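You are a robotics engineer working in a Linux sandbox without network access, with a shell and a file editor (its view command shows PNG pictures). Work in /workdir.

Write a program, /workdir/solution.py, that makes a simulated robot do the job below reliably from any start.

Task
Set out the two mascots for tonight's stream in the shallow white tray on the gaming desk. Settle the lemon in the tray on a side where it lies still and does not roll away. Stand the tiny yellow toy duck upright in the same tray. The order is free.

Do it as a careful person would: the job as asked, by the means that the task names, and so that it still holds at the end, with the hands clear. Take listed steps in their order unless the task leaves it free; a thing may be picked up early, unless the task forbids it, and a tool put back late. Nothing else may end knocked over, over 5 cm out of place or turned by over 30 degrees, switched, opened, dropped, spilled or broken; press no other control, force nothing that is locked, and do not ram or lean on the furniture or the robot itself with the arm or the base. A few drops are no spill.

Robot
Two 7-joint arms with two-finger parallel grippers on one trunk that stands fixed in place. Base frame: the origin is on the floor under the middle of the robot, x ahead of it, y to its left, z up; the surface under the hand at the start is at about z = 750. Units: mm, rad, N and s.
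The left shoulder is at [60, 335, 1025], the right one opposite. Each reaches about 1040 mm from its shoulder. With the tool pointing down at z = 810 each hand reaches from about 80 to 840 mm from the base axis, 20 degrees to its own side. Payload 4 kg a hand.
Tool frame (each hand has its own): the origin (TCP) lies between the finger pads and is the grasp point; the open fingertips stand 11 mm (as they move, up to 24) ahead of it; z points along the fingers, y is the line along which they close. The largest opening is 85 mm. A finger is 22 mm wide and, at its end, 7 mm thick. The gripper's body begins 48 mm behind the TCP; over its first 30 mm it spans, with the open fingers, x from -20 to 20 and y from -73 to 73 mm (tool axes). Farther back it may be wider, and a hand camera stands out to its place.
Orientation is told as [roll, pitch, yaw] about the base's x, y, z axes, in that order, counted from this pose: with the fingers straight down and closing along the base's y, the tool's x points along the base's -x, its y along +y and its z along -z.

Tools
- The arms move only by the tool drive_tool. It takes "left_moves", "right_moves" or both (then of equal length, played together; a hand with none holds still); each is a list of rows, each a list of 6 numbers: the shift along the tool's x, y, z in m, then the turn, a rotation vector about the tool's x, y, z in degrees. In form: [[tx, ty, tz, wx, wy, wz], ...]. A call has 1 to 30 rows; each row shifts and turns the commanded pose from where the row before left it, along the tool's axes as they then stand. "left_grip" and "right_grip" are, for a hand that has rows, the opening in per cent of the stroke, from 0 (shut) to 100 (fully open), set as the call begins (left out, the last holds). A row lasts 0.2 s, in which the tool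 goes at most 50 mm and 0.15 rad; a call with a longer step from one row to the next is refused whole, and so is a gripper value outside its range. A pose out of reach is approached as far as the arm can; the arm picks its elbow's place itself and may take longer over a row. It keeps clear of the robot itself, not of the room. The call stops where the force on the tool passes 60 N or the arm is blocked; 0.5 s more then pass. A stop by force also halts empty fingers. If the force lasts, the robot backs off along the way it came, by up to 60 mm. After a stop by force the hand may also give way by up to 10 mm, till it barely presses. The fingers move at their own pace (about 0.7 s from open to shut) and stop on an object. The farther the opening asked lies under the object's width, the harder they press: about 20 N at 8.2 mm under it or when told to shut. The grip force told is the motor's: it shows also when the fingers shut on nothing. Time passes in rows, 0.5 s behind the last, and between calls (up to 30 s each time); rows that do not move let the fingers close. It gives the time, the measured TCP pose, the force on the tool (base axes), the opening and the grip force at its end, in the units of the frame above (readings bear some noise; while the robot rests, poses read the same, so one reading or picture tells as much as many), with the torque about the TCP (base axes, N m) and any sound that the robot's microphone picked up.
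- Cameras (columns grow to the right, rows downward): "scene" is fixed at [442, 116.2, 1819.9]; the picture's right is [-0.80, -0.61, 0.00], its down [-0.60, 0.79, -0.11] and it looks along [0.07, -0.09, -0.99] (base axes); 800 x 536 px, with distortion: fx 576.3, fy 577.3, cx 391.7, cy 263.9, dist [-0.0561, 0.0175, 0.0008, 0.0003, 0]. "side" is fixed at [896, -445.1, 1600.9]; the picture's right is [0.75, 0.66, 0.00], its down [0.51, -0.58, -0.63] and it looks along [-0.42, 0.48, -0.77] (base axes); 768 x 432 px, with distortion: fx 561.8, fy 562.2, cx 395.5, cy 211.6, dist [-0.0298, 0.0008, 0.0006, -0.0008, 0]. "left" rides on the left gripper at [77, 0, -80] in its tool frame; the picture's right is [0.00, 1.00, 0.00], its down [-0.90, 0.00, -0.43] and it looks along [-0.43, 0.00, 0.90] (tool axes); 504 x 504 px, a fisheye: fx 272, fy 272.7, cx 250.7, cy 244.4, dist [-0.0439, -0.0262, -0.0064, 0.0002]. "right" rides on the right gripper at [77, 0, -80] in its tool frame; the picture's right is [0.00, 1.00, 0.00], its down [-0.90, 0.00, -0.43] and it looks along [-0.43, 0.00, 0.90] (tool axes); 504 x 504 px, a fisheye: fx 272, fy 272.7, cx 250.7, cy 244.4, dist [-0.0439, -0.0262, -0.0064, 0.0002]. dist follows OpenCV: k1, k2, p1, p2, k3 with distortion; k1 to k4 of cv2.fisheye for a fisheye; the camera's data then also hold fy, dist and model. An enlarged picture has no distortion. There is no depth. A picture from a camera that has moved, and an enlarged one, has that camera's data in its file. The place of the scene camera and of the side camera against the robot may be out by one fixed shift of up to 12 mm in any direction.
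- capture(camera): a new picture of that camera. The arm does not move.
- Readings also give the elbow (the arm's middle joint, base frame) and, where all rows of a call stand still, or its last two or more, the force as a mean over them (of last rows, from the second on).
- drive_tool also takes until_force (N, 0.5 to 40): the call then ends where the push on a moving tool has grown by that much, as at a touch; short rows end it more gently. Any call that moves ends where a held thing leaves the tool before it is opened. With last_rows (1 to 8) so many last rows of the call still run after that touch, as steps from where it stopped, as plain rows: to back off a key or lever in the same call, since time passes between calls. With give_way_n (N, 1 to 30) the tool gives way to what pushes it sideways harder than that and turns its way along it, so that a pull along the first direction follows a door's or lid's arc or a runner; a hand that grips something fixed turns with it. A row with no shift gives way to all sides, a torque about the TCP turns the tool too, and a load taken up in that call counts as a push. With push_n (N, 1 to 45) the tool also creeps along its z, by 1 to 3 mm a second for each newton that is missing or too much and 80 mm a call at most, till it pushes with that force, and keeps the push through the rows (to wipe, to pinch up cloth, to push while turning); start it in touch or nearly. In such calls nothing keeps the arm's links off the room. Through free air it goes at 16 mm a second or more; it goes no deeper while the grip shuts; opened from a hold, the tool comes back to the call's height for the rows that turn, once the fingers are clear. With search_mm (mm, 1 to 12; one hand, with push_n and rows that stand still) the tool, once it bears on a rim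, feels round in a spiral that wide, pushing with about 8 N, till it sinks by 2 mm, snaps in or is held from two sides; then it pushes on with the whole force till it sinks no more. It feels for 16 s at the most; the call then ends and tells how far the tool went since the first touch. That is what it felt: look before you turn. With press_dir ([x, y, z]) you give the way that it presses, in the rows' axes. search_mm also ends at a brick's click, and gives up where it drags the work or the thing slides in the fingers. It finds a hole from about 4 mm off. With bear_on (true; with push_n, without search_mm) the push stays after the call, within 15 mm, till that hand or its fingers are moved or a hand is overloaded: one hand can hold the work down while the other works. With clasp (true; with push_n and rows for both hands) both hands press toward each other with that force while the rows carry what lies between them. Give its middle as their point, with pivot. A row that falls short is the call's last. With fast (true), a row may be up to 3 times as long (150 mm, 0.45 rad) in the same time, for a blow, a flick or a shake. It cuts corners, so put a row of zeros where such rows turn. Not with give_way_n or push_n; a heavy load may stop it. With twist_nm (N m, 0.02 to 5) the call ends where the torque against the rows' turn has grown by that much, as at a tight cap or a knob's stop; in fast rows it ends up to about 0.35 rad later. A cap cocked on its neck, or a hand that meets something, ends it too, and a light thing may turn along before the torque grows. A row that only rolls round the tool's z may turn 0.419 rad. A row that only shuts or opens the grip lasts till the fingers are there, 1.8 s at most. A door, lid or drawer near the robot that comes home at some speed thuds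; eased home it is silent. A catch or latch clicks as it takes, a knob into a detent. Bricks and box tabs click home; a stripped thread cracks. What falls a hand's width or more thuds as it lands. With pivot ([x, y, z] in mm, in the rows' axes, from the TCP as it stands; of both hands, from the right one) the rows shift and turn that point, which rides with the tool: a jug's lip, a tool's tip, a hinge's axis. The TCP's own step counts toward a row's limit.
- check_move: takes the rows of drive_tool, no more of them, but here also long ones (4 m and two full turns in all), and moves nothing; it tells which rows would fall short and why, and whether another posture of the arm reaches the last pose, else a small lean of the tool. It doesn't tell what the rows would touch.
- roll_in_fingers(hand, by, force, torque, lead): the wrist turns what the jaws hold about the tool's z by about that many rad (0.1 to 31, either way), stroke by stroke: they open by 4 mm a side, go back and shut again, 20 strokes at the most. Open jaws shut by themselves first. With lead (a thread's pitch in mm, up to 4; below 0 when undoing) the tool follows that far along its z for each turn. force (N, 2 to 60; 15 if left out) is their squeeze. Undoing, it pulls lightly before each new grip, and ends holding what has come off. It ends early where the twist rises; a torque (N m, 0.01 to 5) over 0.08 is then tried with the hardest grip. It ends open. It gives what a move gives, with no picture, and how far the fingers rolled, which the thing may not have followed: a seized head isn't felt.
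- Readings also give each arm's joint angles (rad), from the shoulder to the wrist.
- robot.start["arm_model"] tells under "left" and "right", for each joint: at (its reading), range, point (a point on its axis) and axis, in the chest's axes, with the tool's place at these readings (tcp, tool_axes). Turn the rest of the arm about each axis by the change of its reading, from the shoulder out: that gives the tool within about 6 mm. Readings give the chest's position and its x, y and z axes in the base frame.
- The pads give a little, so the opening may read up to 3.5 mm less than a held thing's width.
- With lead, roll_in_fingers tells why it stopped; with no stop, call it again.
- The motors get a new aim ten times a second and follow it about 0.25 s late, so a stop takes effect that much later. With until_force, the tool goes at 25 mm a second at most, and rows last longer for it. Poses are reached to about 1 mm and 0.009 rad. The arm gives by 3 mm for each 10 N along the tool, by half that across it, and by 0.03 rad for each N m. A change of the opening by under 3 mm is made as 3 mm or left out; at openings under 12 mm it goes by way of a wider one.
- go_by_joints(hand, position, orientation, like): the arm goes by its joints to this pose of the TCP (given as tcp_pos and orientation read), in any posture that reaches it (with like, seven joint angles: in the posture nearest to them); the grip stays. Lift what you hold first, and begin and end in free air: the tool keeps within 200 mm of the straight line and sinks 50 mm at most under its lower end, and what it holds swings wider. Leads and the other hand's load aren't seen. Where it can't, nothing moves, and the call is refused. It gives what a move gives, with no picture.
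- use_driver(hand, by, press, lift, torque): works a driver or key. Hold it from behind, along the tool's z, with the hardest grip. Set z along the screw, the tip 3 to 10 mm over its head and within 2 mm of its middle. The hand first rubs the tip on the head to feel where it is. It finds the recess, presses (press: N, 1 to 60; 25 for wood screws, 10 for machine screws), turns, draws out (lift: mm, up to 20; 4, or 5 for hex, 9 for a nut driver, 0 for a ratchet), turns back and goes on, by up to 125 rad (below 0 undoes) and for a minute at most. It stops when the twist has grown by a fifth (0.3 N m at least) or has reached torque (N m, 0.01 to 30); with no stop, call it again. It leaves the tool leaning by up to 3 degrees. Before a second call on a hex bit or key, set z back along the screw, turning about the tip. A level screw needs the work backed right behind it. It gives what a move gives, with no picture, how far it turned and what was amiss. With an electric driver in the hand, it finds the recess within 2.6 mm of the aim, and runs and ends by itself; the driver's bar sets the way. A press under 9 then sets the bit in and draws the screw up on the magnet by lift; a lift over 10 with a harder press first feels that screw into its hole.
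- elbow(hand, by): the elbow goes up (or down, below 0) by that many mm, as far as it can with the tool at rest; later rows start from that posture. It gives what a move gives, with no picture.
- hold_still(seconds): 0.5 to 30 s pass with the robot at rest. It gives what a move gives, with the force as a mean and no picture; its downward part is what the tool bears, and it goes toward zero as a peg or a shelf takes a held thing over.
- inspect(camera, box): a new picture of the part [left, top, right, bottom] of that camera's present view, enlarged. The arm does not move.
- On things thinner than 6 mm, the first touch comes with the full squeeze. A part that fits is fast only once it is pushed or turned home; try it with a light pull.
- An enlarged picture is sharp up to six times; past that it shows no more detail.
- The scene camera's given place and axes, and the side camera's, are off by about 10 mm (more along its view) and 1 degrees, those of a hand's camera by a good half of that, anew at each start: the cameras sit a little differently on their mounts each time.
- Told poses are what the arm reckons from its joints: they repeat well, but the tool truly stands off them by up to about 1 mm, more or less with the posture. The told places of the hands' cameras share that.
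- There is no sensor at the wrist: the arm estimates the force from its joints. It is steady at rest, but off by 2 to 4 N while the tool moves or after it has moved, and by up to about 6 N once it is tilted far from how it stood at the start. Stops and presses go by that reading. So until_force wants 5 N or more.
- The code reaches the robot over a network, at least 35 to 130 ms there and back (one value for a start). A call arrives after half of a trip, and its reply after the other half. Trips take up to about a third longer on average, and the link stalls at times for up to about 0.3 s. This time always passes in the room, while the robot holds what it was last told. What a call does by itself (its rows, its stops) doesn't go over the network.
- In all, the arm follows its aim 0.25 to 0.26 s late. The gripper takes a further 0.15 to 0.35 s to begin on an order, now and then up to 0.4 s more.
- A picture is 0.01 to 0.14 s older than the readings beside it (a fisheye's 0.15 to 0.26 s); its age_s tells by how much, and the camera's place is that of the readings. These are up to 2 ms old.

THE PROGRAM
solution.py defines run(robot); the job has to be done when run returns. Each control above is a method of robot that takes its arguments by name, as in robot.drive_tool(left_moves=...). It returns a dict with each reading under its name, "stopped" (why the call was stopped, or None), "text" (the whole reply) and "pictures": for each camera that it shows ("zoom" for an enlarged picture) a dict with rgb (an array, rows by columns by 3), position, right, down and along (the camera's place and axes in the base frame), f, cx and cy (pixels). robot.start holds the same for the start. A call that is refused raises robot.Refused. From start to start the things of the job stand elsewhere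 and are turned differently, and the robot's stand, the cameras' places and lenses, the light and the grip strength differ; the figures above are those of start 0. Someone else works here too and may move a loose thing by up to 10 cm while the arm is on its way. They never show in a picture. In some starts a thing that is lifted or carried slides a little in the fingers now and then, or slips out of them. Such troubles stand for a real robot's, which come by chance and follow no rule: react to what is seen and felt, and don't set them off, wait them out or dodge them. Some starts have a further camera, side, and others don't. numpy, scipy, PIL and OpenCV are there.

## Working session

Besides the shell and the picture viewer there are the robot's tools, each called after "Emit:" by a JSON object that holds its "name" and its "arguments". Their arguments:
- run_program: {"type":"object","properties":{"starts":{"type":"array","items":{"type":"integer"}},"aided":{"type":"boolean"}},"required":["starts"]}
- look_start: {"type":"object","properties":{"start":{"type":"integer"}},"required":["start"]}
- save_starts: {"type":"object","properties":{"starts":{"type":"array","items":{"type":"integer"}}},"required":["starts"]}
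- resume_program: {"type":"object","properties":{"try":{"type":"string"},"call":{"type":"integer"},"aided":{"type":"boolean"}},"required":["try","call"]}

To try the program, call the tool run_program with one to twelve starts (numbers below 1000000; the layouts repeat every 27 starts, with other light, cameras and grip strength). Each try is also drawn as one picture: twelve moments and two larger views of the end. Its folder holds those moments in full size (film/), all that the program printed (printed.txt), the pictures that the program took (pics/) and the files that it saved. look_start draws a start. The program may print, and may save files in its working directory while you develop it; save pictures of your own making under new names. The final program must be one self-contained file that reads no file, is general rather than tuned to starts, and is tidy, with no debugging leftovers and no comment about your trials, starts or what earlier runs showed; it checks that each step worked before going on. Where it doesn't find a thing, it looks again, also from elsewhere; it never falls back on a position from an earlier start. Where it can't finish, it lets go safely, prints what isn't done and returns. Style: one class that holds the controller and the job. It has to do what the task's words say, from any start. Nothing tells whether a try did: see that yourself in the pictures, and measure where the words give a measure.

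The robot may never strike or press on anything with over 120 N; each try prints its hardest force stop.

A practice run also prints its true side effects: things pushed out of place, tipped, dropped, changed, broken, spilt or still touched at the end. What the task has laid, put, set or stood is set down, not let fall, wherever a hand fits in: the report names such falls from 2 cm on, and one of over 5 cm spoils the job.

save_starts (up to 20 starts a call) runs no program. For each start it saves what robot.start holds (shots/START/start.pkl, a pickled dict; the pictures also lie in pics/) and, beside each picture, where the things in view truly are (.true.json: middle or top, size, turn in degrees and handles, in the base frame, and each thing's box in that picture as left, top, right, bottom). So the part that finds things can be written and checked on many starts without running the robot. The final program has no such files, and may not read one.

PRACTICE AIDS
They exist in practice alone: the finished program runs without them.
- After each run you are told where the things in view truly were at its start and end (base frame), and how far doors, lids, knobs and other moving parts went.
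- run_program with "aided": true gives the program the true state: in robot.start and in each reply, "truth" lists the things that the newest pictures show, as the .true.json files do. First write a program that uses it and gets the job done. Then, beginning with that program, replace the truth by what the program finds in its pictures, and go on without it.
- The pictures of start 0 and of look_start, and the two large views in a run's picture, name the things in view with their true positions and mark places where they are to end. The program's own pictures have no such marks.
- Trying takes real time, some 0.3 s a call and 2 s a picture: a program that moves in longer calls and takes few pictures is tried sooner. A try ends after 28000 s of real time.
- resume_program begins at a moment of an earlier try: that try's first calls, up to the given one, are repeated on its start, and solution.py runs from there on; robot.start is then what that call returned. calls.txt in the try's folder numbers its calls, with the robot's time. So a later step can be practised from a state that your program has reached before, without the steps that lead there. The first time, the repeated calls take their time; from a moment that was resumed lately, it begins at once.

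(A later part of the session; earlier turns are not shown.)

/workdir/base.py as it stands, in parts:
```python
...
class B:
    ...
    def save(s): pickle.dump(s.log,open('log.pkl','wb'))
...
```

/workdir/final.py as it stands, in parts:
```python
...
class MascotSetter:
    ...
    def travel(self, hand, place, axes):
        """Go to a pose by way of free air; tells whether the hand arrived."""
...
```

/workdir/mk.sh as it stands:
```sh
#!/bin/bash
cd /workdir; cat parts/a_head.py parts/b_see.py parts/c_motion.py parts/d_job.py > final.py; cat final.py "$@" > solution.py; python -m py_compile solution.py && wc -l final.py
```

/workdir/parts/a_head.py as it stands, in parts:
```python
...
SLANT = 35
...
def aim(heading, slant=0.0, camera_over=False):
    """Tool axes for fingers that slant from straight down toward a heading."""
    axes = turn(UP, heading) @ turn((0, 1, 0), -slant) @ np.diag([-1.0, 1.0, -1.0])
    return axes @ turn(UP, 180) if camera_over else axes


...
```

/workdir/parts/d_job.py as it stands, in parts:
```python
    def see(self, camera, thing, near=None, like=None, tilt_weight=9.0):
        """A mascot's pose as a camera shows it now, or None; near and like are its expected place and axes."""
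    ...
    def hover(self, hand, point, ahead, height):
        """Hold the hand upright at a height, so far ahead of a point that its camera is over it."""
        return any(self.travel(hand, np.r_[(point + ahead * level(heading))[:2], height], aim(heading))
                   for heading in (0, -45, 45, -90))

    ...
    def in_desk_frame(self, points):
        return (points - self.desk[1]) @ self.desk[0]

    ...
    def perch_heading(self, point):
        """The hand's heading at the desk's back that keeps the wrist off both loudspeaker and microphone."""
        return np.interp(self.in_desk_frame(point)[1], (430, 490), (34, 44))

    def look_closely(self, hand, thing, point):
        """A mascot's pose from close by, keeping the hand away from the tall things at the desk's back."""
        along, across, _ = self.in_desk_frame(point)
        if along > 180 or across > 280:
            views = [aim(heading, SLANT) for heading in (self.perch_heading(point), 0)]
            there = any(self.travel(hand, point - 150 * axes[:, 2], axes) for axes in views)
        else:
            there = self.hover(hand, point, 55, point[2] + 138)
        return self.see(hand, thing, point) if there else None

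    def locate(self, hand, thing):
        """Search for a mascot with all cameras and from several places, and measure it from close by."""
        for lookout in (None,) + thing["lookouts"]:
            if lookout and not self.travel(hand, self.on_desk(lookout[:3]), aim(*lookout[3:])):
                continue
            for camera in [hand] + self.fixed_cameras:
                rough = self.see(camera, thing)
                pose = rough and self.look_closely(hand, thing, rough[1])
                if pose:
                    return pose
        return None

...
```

```bash
cd /workdir; for d in runs/016_*; do echo == $d; grep -B9 '^bring_duck => False' $d/log.txt | grep -v '^--' | sed -E 's/q \[[^]]*\]//' | cut -c1-170; done | head -120
```

```text
== runs/016_start13
  feel_down => True
  . 109 dr l t132 [ 361.7 -190.8  776.1]  F [0.1 0.1 0. ] w 40.0 0.0 
  . 110 dr l t133 [ 361.7 -190.8  776.8]  F [-0.7 -0.1  2.2] w 20.5 38.9 
take_duck => held
bring_duck
  . 111 dr l t134 [ 361.5 -191.   820. ]  F [ 0.5  0.5 -0.8] w 20.5 38.8 
  . 112 go l t139 [ 355.1 -182.5  815.3]  F [-0.5  0.6  0.1] w 0.0 31.1 stopped (left hand): the held thing left the tool; the commanded pose is no
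  put_down_here left
  put_down_here => None
bring_duck => False
take_duck => held
bring_duck
  . 288 dr l t360 [ 358.3 -154.4  819.7]  F [ 2.   1.1 -0.1] w 20.0 39.0 
  . 289 go l t362 [ 339.2 -155.7  817.2]  F [ 0.9 -0.8  0.2] w 20.0 38.8 
  . 290 go l t364 [ 319.8 -156.1  815.6]  F [-0.8  0.  -0.7] w 19.5 39.0 
  . 291 go l t367 [ 300.  -157.1  813.5]  F [-0.9  1.5 -1.5] w 19.5 39.0 
  . 292 go l t368 [ 318.  -147.9  814.8]  F [-0.4  1.5  0.6] w 0.0 24.4 stopped (left hand): the held thing left the tool; the commanded pose is no
  put_down_here left
  put_down_here => None
bring_duck => False
== runs/016_start17
== runs/016_start4
  . 154 dr l t207 [ 410.6 -200.9  775.9]  F [ 3.4 -1.2  2.4] w 19.6 28.5 
take_duck => held
bring_duck
  . 155 dr l t209 [ 410.8 -201.3  819.9]  F [4.3 0.6 1.1] w 19.6 28.8 
  . 156 go l t211 [ 391.  -201.8  817.6]  F [ 2.8 -1.6  1.4] w 19.6 28.6 
  . 157 go l t213 [ 370.2 -201.9  815.5]  F [ 2.4 -1.   1.3] w 19.6 29.0 
  . 158 go l t215 [ 373.6 -176.3  804.8]  F [ 0.7 -0.3 -0.9] w 0.0 23.4 stopped (left hand): the held thing left the tool; the commanded pose is no
  put_down_here left
  put_down_here => None
bring_duck => False
  feel_down => True
  . 182 dr l t242 [ 371.8 -197.2  776.3]  F [ 1.6 -0.2  0.9] w 40.0 0.0 
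  . 183 dr l t243 [ 372.  -197.2  776.8]  F [ 1.1 -0.3  2.1] w 19.6 29.1 
take_duck => held
bring_duck
  . 184 dr l t245 [ 371.3 -197.1  819.6]  F [ 2.2 -0.6  0.4] w 19.6 29.0 
  . 185 go l t247 [ 372.5 -196.9  819. ]  F [ 2.4 -1.7  1.1] w 0.0 23.5 stopped (left hand): the held thing left the tool; the commanded pose is no
  put_down_here left
  put_down_here => None
bring_duck => False
  . 436 dr l t585 [ 346.  -217.4  777.1]  F [ 1.7 -1.2  1.5] w 19.6 28.8 
take_duck => held
bring_duck
  . 437 dr l t587 [ 345.9 -217.6  820.1]  F [ 3.2 -0.3 -0.2] w 19.6 16.4 
  . 438 go l t599 [ 399.1 -217.3  809.8]  F [ 2.3  1.3 -0.3] w 19.6 28.9 
  see 440 left duck [ 404.  -212.5  793.2] yaw 124 tilt 93 crown 33 ERR [ 1.1  0.8 -1.9] true tilt 96
  . 441 go l t602 [ 397.  -221.3  798. ]  F [ 2.5 -0.1  1.4] w 0.0 22.9 stopped (left hand): the held thing left the tool; the commanded pose is no
  put_down_here left
  put_down_here => None
bring_duck => False
== runs/016_start8
  . 153 dr l t184 [ 304.2 -150.9  776.8]  F [4.  1.4 1.8] w 19.6 23.9 
take_duck => held
bring_duck
  . 154 dr l t186 [ 304.5 -150.1  819.4]  F [3.3 2.  0. ] w 19.6 23.6 
  . 155 go l t188 [ 285.4 -150.8  816.6]  F [ 2.4 -0.2  0.1] w 19.6 23.3 
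  . 156 go l t190 [ 266.3 -151.9  815.2]  F [ 3.6  0.6 -1.9] w 19.6 24.1 
  . 157 go l t194 [ 246.8 -153.1  813.6]  F [0.5 0.4 0.7] w 0.0 19.0 stopped (left hand): the held thing left the tool; the commanded pose is no
  put_down_here left
  put_down_here => None
bring_duck => False
    . 486 dr l t624 [ 304.4 -153.3  775.2]  F [3.6 1.9 0.6] w 40.3 0.2 stopped in row 11 (left hand): the force on the tool changed by as much as 
  feel_down => True
  . 487 dr l t625 [ 304.3 -153.4  776.2]  F [ 3.1  1.4 -0.5] w 40.3 0.0 
  . 488 dr l t626 [ 304.2 -153.4  776.6]  F [2.7 1.2 0.6] w 19.6 23.9 
take_duck => held
bring_duck
  . 489 dr l t627 [ 304.2 -153.9  819.7]  F [ 2.2  2.9 -0.5] w 0.0 17.5 stopped in row 5 (left hand): the held thing left the tool; the commanded p
  put_down_here left
  put_down_here => None
bring_duck => False
  feel_down => True
  . 629 dr l t840 [651.2 140.4 774. ]  F [ 3.1  1.  -0.7] w 38.9 0.1 
  . 630 dr l t841 [651.2 140.1 774.5]  F [ 0.9  0.1 -0.1] w 19.6 23.7 
take_duck => held
bring_duck
  . 631 dr l t843 [651.  140.4 819.7]  F [-0.1  2.5 -1.4] w 19.6 23.3 
  . 632 go l t845 [650.5 136.2 819.8]  F [ 2.4  0.6 -0.6] w 0.0 19.8 stopped (left hand): the held thing left the tool; the commanded pose is no
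  put_down_here left
  put_down_here => None
bring_duck => False
```

```bash
cd /workdir; awk '/RESULT drop 3/{f=1} f' runs/016_start8/log.txt | sed -E 's/q \[[^]]*\]//' | cut -c1-170 | sed -n 20,140p; ls runs/016_start8; ls runs/016_start8/pics | tail -100 | tr '\n' ' '
```

```text
  . 627 dr l t836 [651.7 140.3 779.2]  F [-0.6  1.6 -0.6] w 38.9 0.1 
  feel_down left
    . 628 dr l t839 [651.1 140.6 772.8]  F [1.7 1.4 1.9] w 38.9 0.0 stopped in row 11 (left hand): the force on the tool changed by as much as 
  feel_down => True
  . 629 dr l t840 [651.2 140.4 774. ]  F [ 3.1  1.  -0.7] w 38.9 0.1 
  . 630 dr l t841 [651.2 140.1 774.5]  F [ 0.9  0.1 -0.1] w 19.6 23.7 
take_duck => held
bring_duck
  . 631 dr l t843 [651.  140.4 819.7]  F [-0.1  2.5 -1.4] w 19.6 23.3 
  . 632 go l t845 [650.5 136.2 819.8]  F [ 2.4  0.6 -0.6] w 0.0 19.8 stopped (left hand): the held thing left the tool; the commanded pose is no
  put_down_here left
  put_down_here => None
bring_duck => False
find_tray left
  . 634 dr l t848 [649.9 136.4 869.9]  F [ 1.3  2.5 -1.4] w 0.0 19.2 
  . 635 go l t862 [ 342.6 -162.   918. ]  F [2.7 1.4 0.5] w 0.0 19.7 
find_tray => (array([ 287.7, -161.6,  753. ]), np.float64(-0.5))
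locate left
  see 637 left duck None
  see 639 scene duck [613.8 171.5 764.1] yaw -20 tilt 78 crown -79 ERR [-4.5 -1.6  5.1] true tilt 122
  . 640 go l t866 [442.3 -19.5 902.6]  F [ 1.2  1.9 -1.4] w 0.0 19.1 
  . 641 go l t868 [542.  122.9 887.2]  F [0.9 1.8 0.1] w 0.0 19.3 
  see 643 left duck None
  see 647 side duck None
  . 648 dr l t872 [533.9 117.2 932.6]  F [ 0.1  1.5 -0.7] w 0.0 19.3 
  . 649 go l t874 [ 487.8   97.9 1002.8]  F [ 0.7  2.  -1. ] w 0.0 19.5 
  see 650 left duck None
  see 652 scene duck [613.9 171.5 762.8] yaw -18 tilt 80 crown -79 ERR [-4.5 -1.6  3.6] true tilt 122
  . 653 go l t877 [542.8 122.8 885.5]  F [ 2.4  1.2 -0.4] w 0.0 18.9 
  see 655 left duck None
  see 659 side duck None
  . 660 dr l t881 [533.4 117.4 930.5]  F [ 1.9  3.2 -2.4] w 0.0 19.5 
  . 661 go l t883 [440.2 -22.9 941.3]  F [ 2.5  4.  -0.8] w 0.0 19.5 
  . 662 go l t885 [ 346.7 -162.2  952.6]  F [ 0.9  2.3 -1.7] w 0.0 19.4 
  see 663 left duck None
  see 665 scene duck [614.  171.4 761.9] yaw -38 tilt 83 crown -75 ERR [-4.4 -1.6  2.4] true tilt 122
  . 666 go l t888 [444.7 -19.7 918.8]  F [ 2.7  0.6 -1.8] w 0.0 18.8 
  . 667 go l t890 [542.4 123.3 884.4]  F [ 0.5  2.6 -1.4] w 0.0 19.2 
  see 669 left duck None
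  see 673 side duck None
  . 674 dr l t894 [533.2 117.  929.3]  F [-0.1  3.7 -1.2] w 0.0 19.9 
  . 675 go l t896 [560.6  97.5 940.2]  F [-0.4  1.4 -1.7] w 0.0 20.1 
  . 676 go l t899 [588.2  78.2 952.7]  F [ 1.9  2.8 -0.3] w 0.0 19.5 
  see 677 left duck None
  see 679 scene duck [613.8 171.5 762.8] yaw -26 tilt 77 crown -78 ERR [-4.5 -1.6  3.9] true tilt 122
  . 680 go l t902 [565.1 100.5 918.7]  F [ 1.   3.4 -1.7] w 0.0 19.4 
  . 681 go l t904 [541.6 123.1 885.4]  F [ 0.3  3.7 -1.6] w 0.0 19.5 
  see 683 left duck None
  see 687 side duck None
  . 688 dr l t908 [533.9 117.1 930.4]  F [ 2.   1.5 -2. ] w 0.0 19.4 
  . 689 go l t910 [521.2  42.1 951.3]  F [ 1.9  1.9 -0.7] w 0.0 19.3 
  . 690 go l t913 [507.4 -32.  972.8]  F [ 1.   2.  -0.8] w 0.0 19.7 
  see 692 left duck None
  see 696 scene duck None
  see 700 side duck None
  . 701 go l t920 [387.2  38.3 993.2]  F [ 2.2 -0.6  1. ] w 0.0 19.6 
  see 702 left duck None
  see 704 scene duck [613.9 171.6 761.1] yaw -21 tilt 79 crown -79 ERR [-4.4 -1.5  2.1] true tilt 122
  . 705 go l t923 [464.9  81.1 938.4]  F [ 1.5  2.2 -0.6] w 0.0 19.3 
  . 706 go l t925 [542.3 124.  883.5]  F [0.4 3.6 0. ] w 0.0 19.2 
  see 708 left duck None
  see 712 side duck None
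  . 713 dr l t929 [533.4 117.3 928.9]  F [ 1.6  4.  -2.2] w 0.0 19.4 
  . 714 go l t932 [426.  -66.7 961.7]  F [ 0.7  2.9 -1.1] w 0.0 19.1 
  . 715 go l t934 [ 317.4 -251.8  993. ]  F [ 1.   1.6 -1.4] w 0.0 18.8 
  see 716 left duck None
  see 719 scene duck None
  see 723 side duck None
locate => False
RESULT      False calls 607 723 secs 131 [329.2 332.6   5. ] tilt 122
. 724 go l t940 [ 383.4  -70.8 1011.7]  F [ 0.5  2.5 -0.6] w 0.0 19.6 
. 725 go l t942 [ 449.8  110.3 1030. ]  F [0.8 0.8 0.2] w 0.0 20.1 
calls.txt
film
film.png
log.pkl
log.txt
pics
printed.txt
solution.py
708_zoom.json 708_zoom.png 709_side.json 709_side.png 710_zoom.json 710_zoom.png 711_zoom.json 711_zoom.png 712_zoom.json 712_zoom.png 716_left.json 716_left.png 717_scene.json 717_scene.png 718_zoom.json 718_zoom.png 721_left.json 721_left.png 722_zoom.json 722_zoom.png 723_side.json 723_side.png 724_zoom.json 724_zoom.png 725_zoom.json 725_zoom.png 726_zoom.json 726_zoom.png 730_left.json 730_left.png 731_scene.json 731_scene.png 732_zoom.json 732_zoom.png 735_left.json 735_left.png 736_zoom.json 736_zoom.png 737_side.json 737_side.png 738_zoom.json 738_zoom.png 739_zoom.json 739_zoom.png 740_zoom.json 740_zoom.png 744_left.json 744_left.png 745_zoom.json 745_zoom.png 746_scene.json 746_scene.png 747_zoom.json 747_zoom.png 748_zoom.json 748_zoom.png 749_zoom.json 749_zoom.png 750_side.json 750_side.png 751_zoom.json 751_zoom.png 752_zoom.json 752_zoom.png 753_zoom.json 753_zoom.png 755_left.json 755_left.png 756_scene.json 756_scene.png 757_zoom.json 757_zoom.png 760_left.json 760_left.png 761_zoom.json 761_zoom.png 762_side.json 762_side.png 763_zoom.json 763_zoom.png 764_zoom.json 764_zoom.png 765_zoom.json 765_zoom.png 769_left.json 769_left.png 770_scene.json 770_scene.png 771_zoom.json 771_zoom.png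 772_zoom.json 772_zoom.png 773_side.json 773_side.png 774_zoom.json 774_zoom.png 775_zoom.json 775_zoom.png 776_zoom.json 776_zoom.png 
```

```bash
cd /workdir; python - <<'E'
from PIL import Image
import glob
d='runs/016_start8/pics/'
fs=[d+x for x in ['744_left.png','745_zoom.png','746_scene.png','747_zoom.png','760_left.png','761_zoom.png']]
ims=[Image.open(f).convert('RGB') for f in fs]
W=Image.new('RGB',(1500,1000))
for i,im in enumerate(ims):
    im.thumbnail((500,500)); W.paste(im,((i%3)*500,(i//3)*500))
W.save('v/a.png')
E
```

```text
(no output)
```

View /workdir/v/a.png

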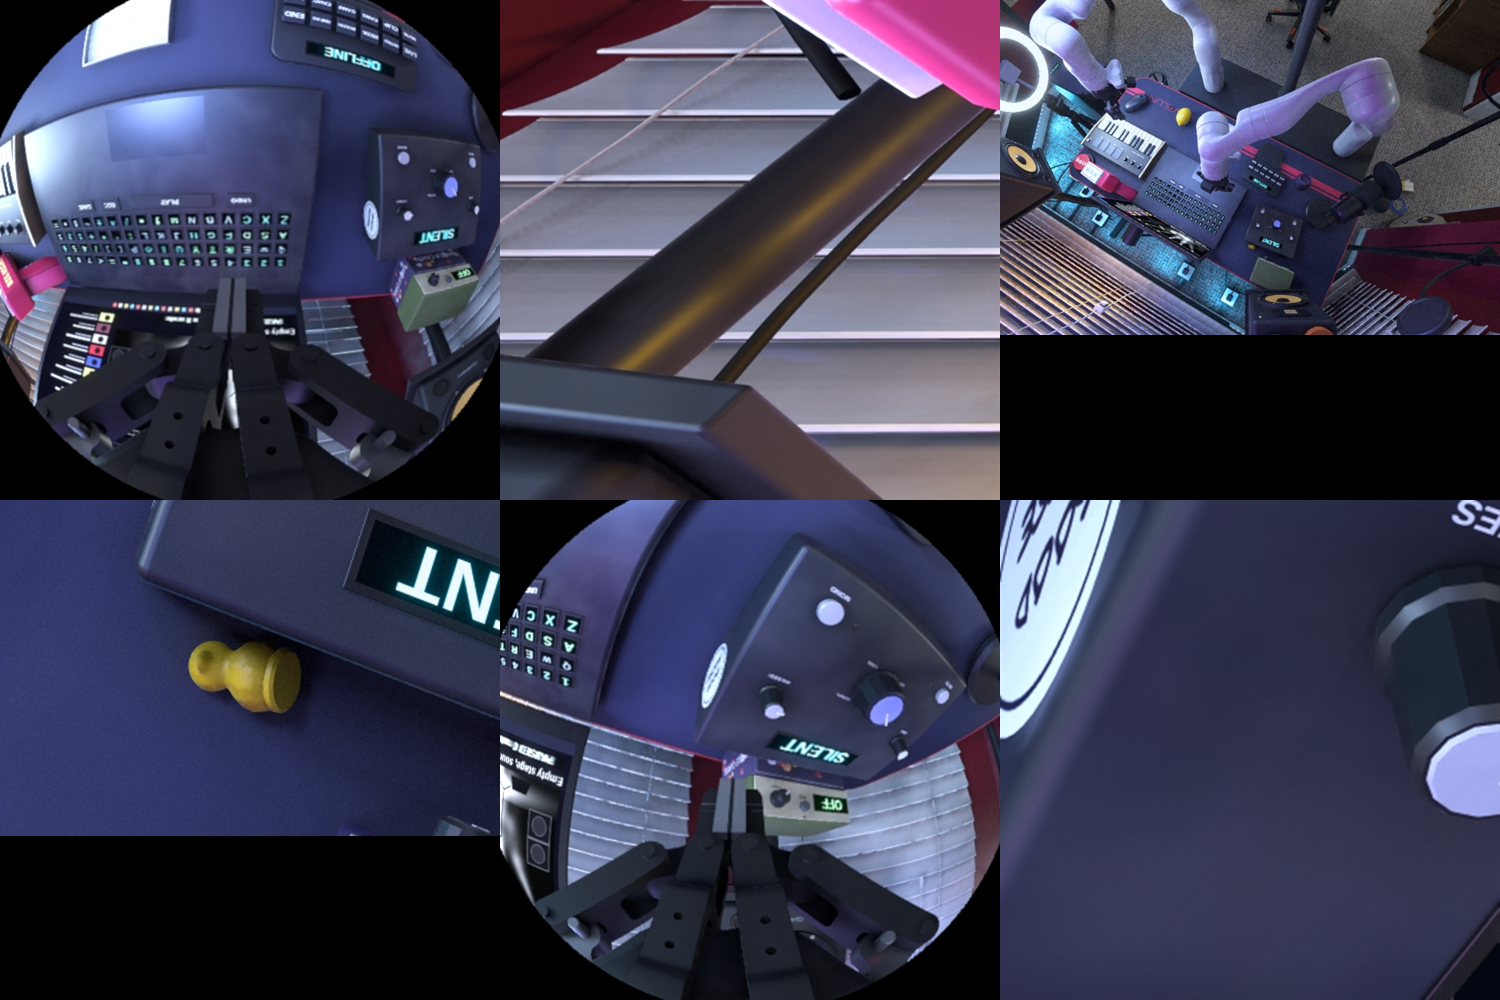

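```bash
cd /workdir; python - <<'E'
p='parts/d_job.py'
s=open(p).read()
old=s[s.index("        along, across, _ = self.in_desk_frame(point)\n        if along > 180"):s.index("    def locate(")]
new='''        along, across, _ = self.in_desk_frame(point)
        if along < 180 and across < 280:
            return self.see(hand, thing, point) if self.hover(hand, point, 55, point[2] + 138) else None
        for axes in (aim(self.perch_heading(point), SLANT), aim(0, SLANT)):
            pose = self.travel(hand, point - 150 * axes[:, 2], axes) and self.see(hand, thing, point)
            if pose:
                return pose
        return None

'''
s=s.replace(old,new); open(p,'w').write(s)
E
./mk.sh parts/dev.py
```

```text
951 final.py
```

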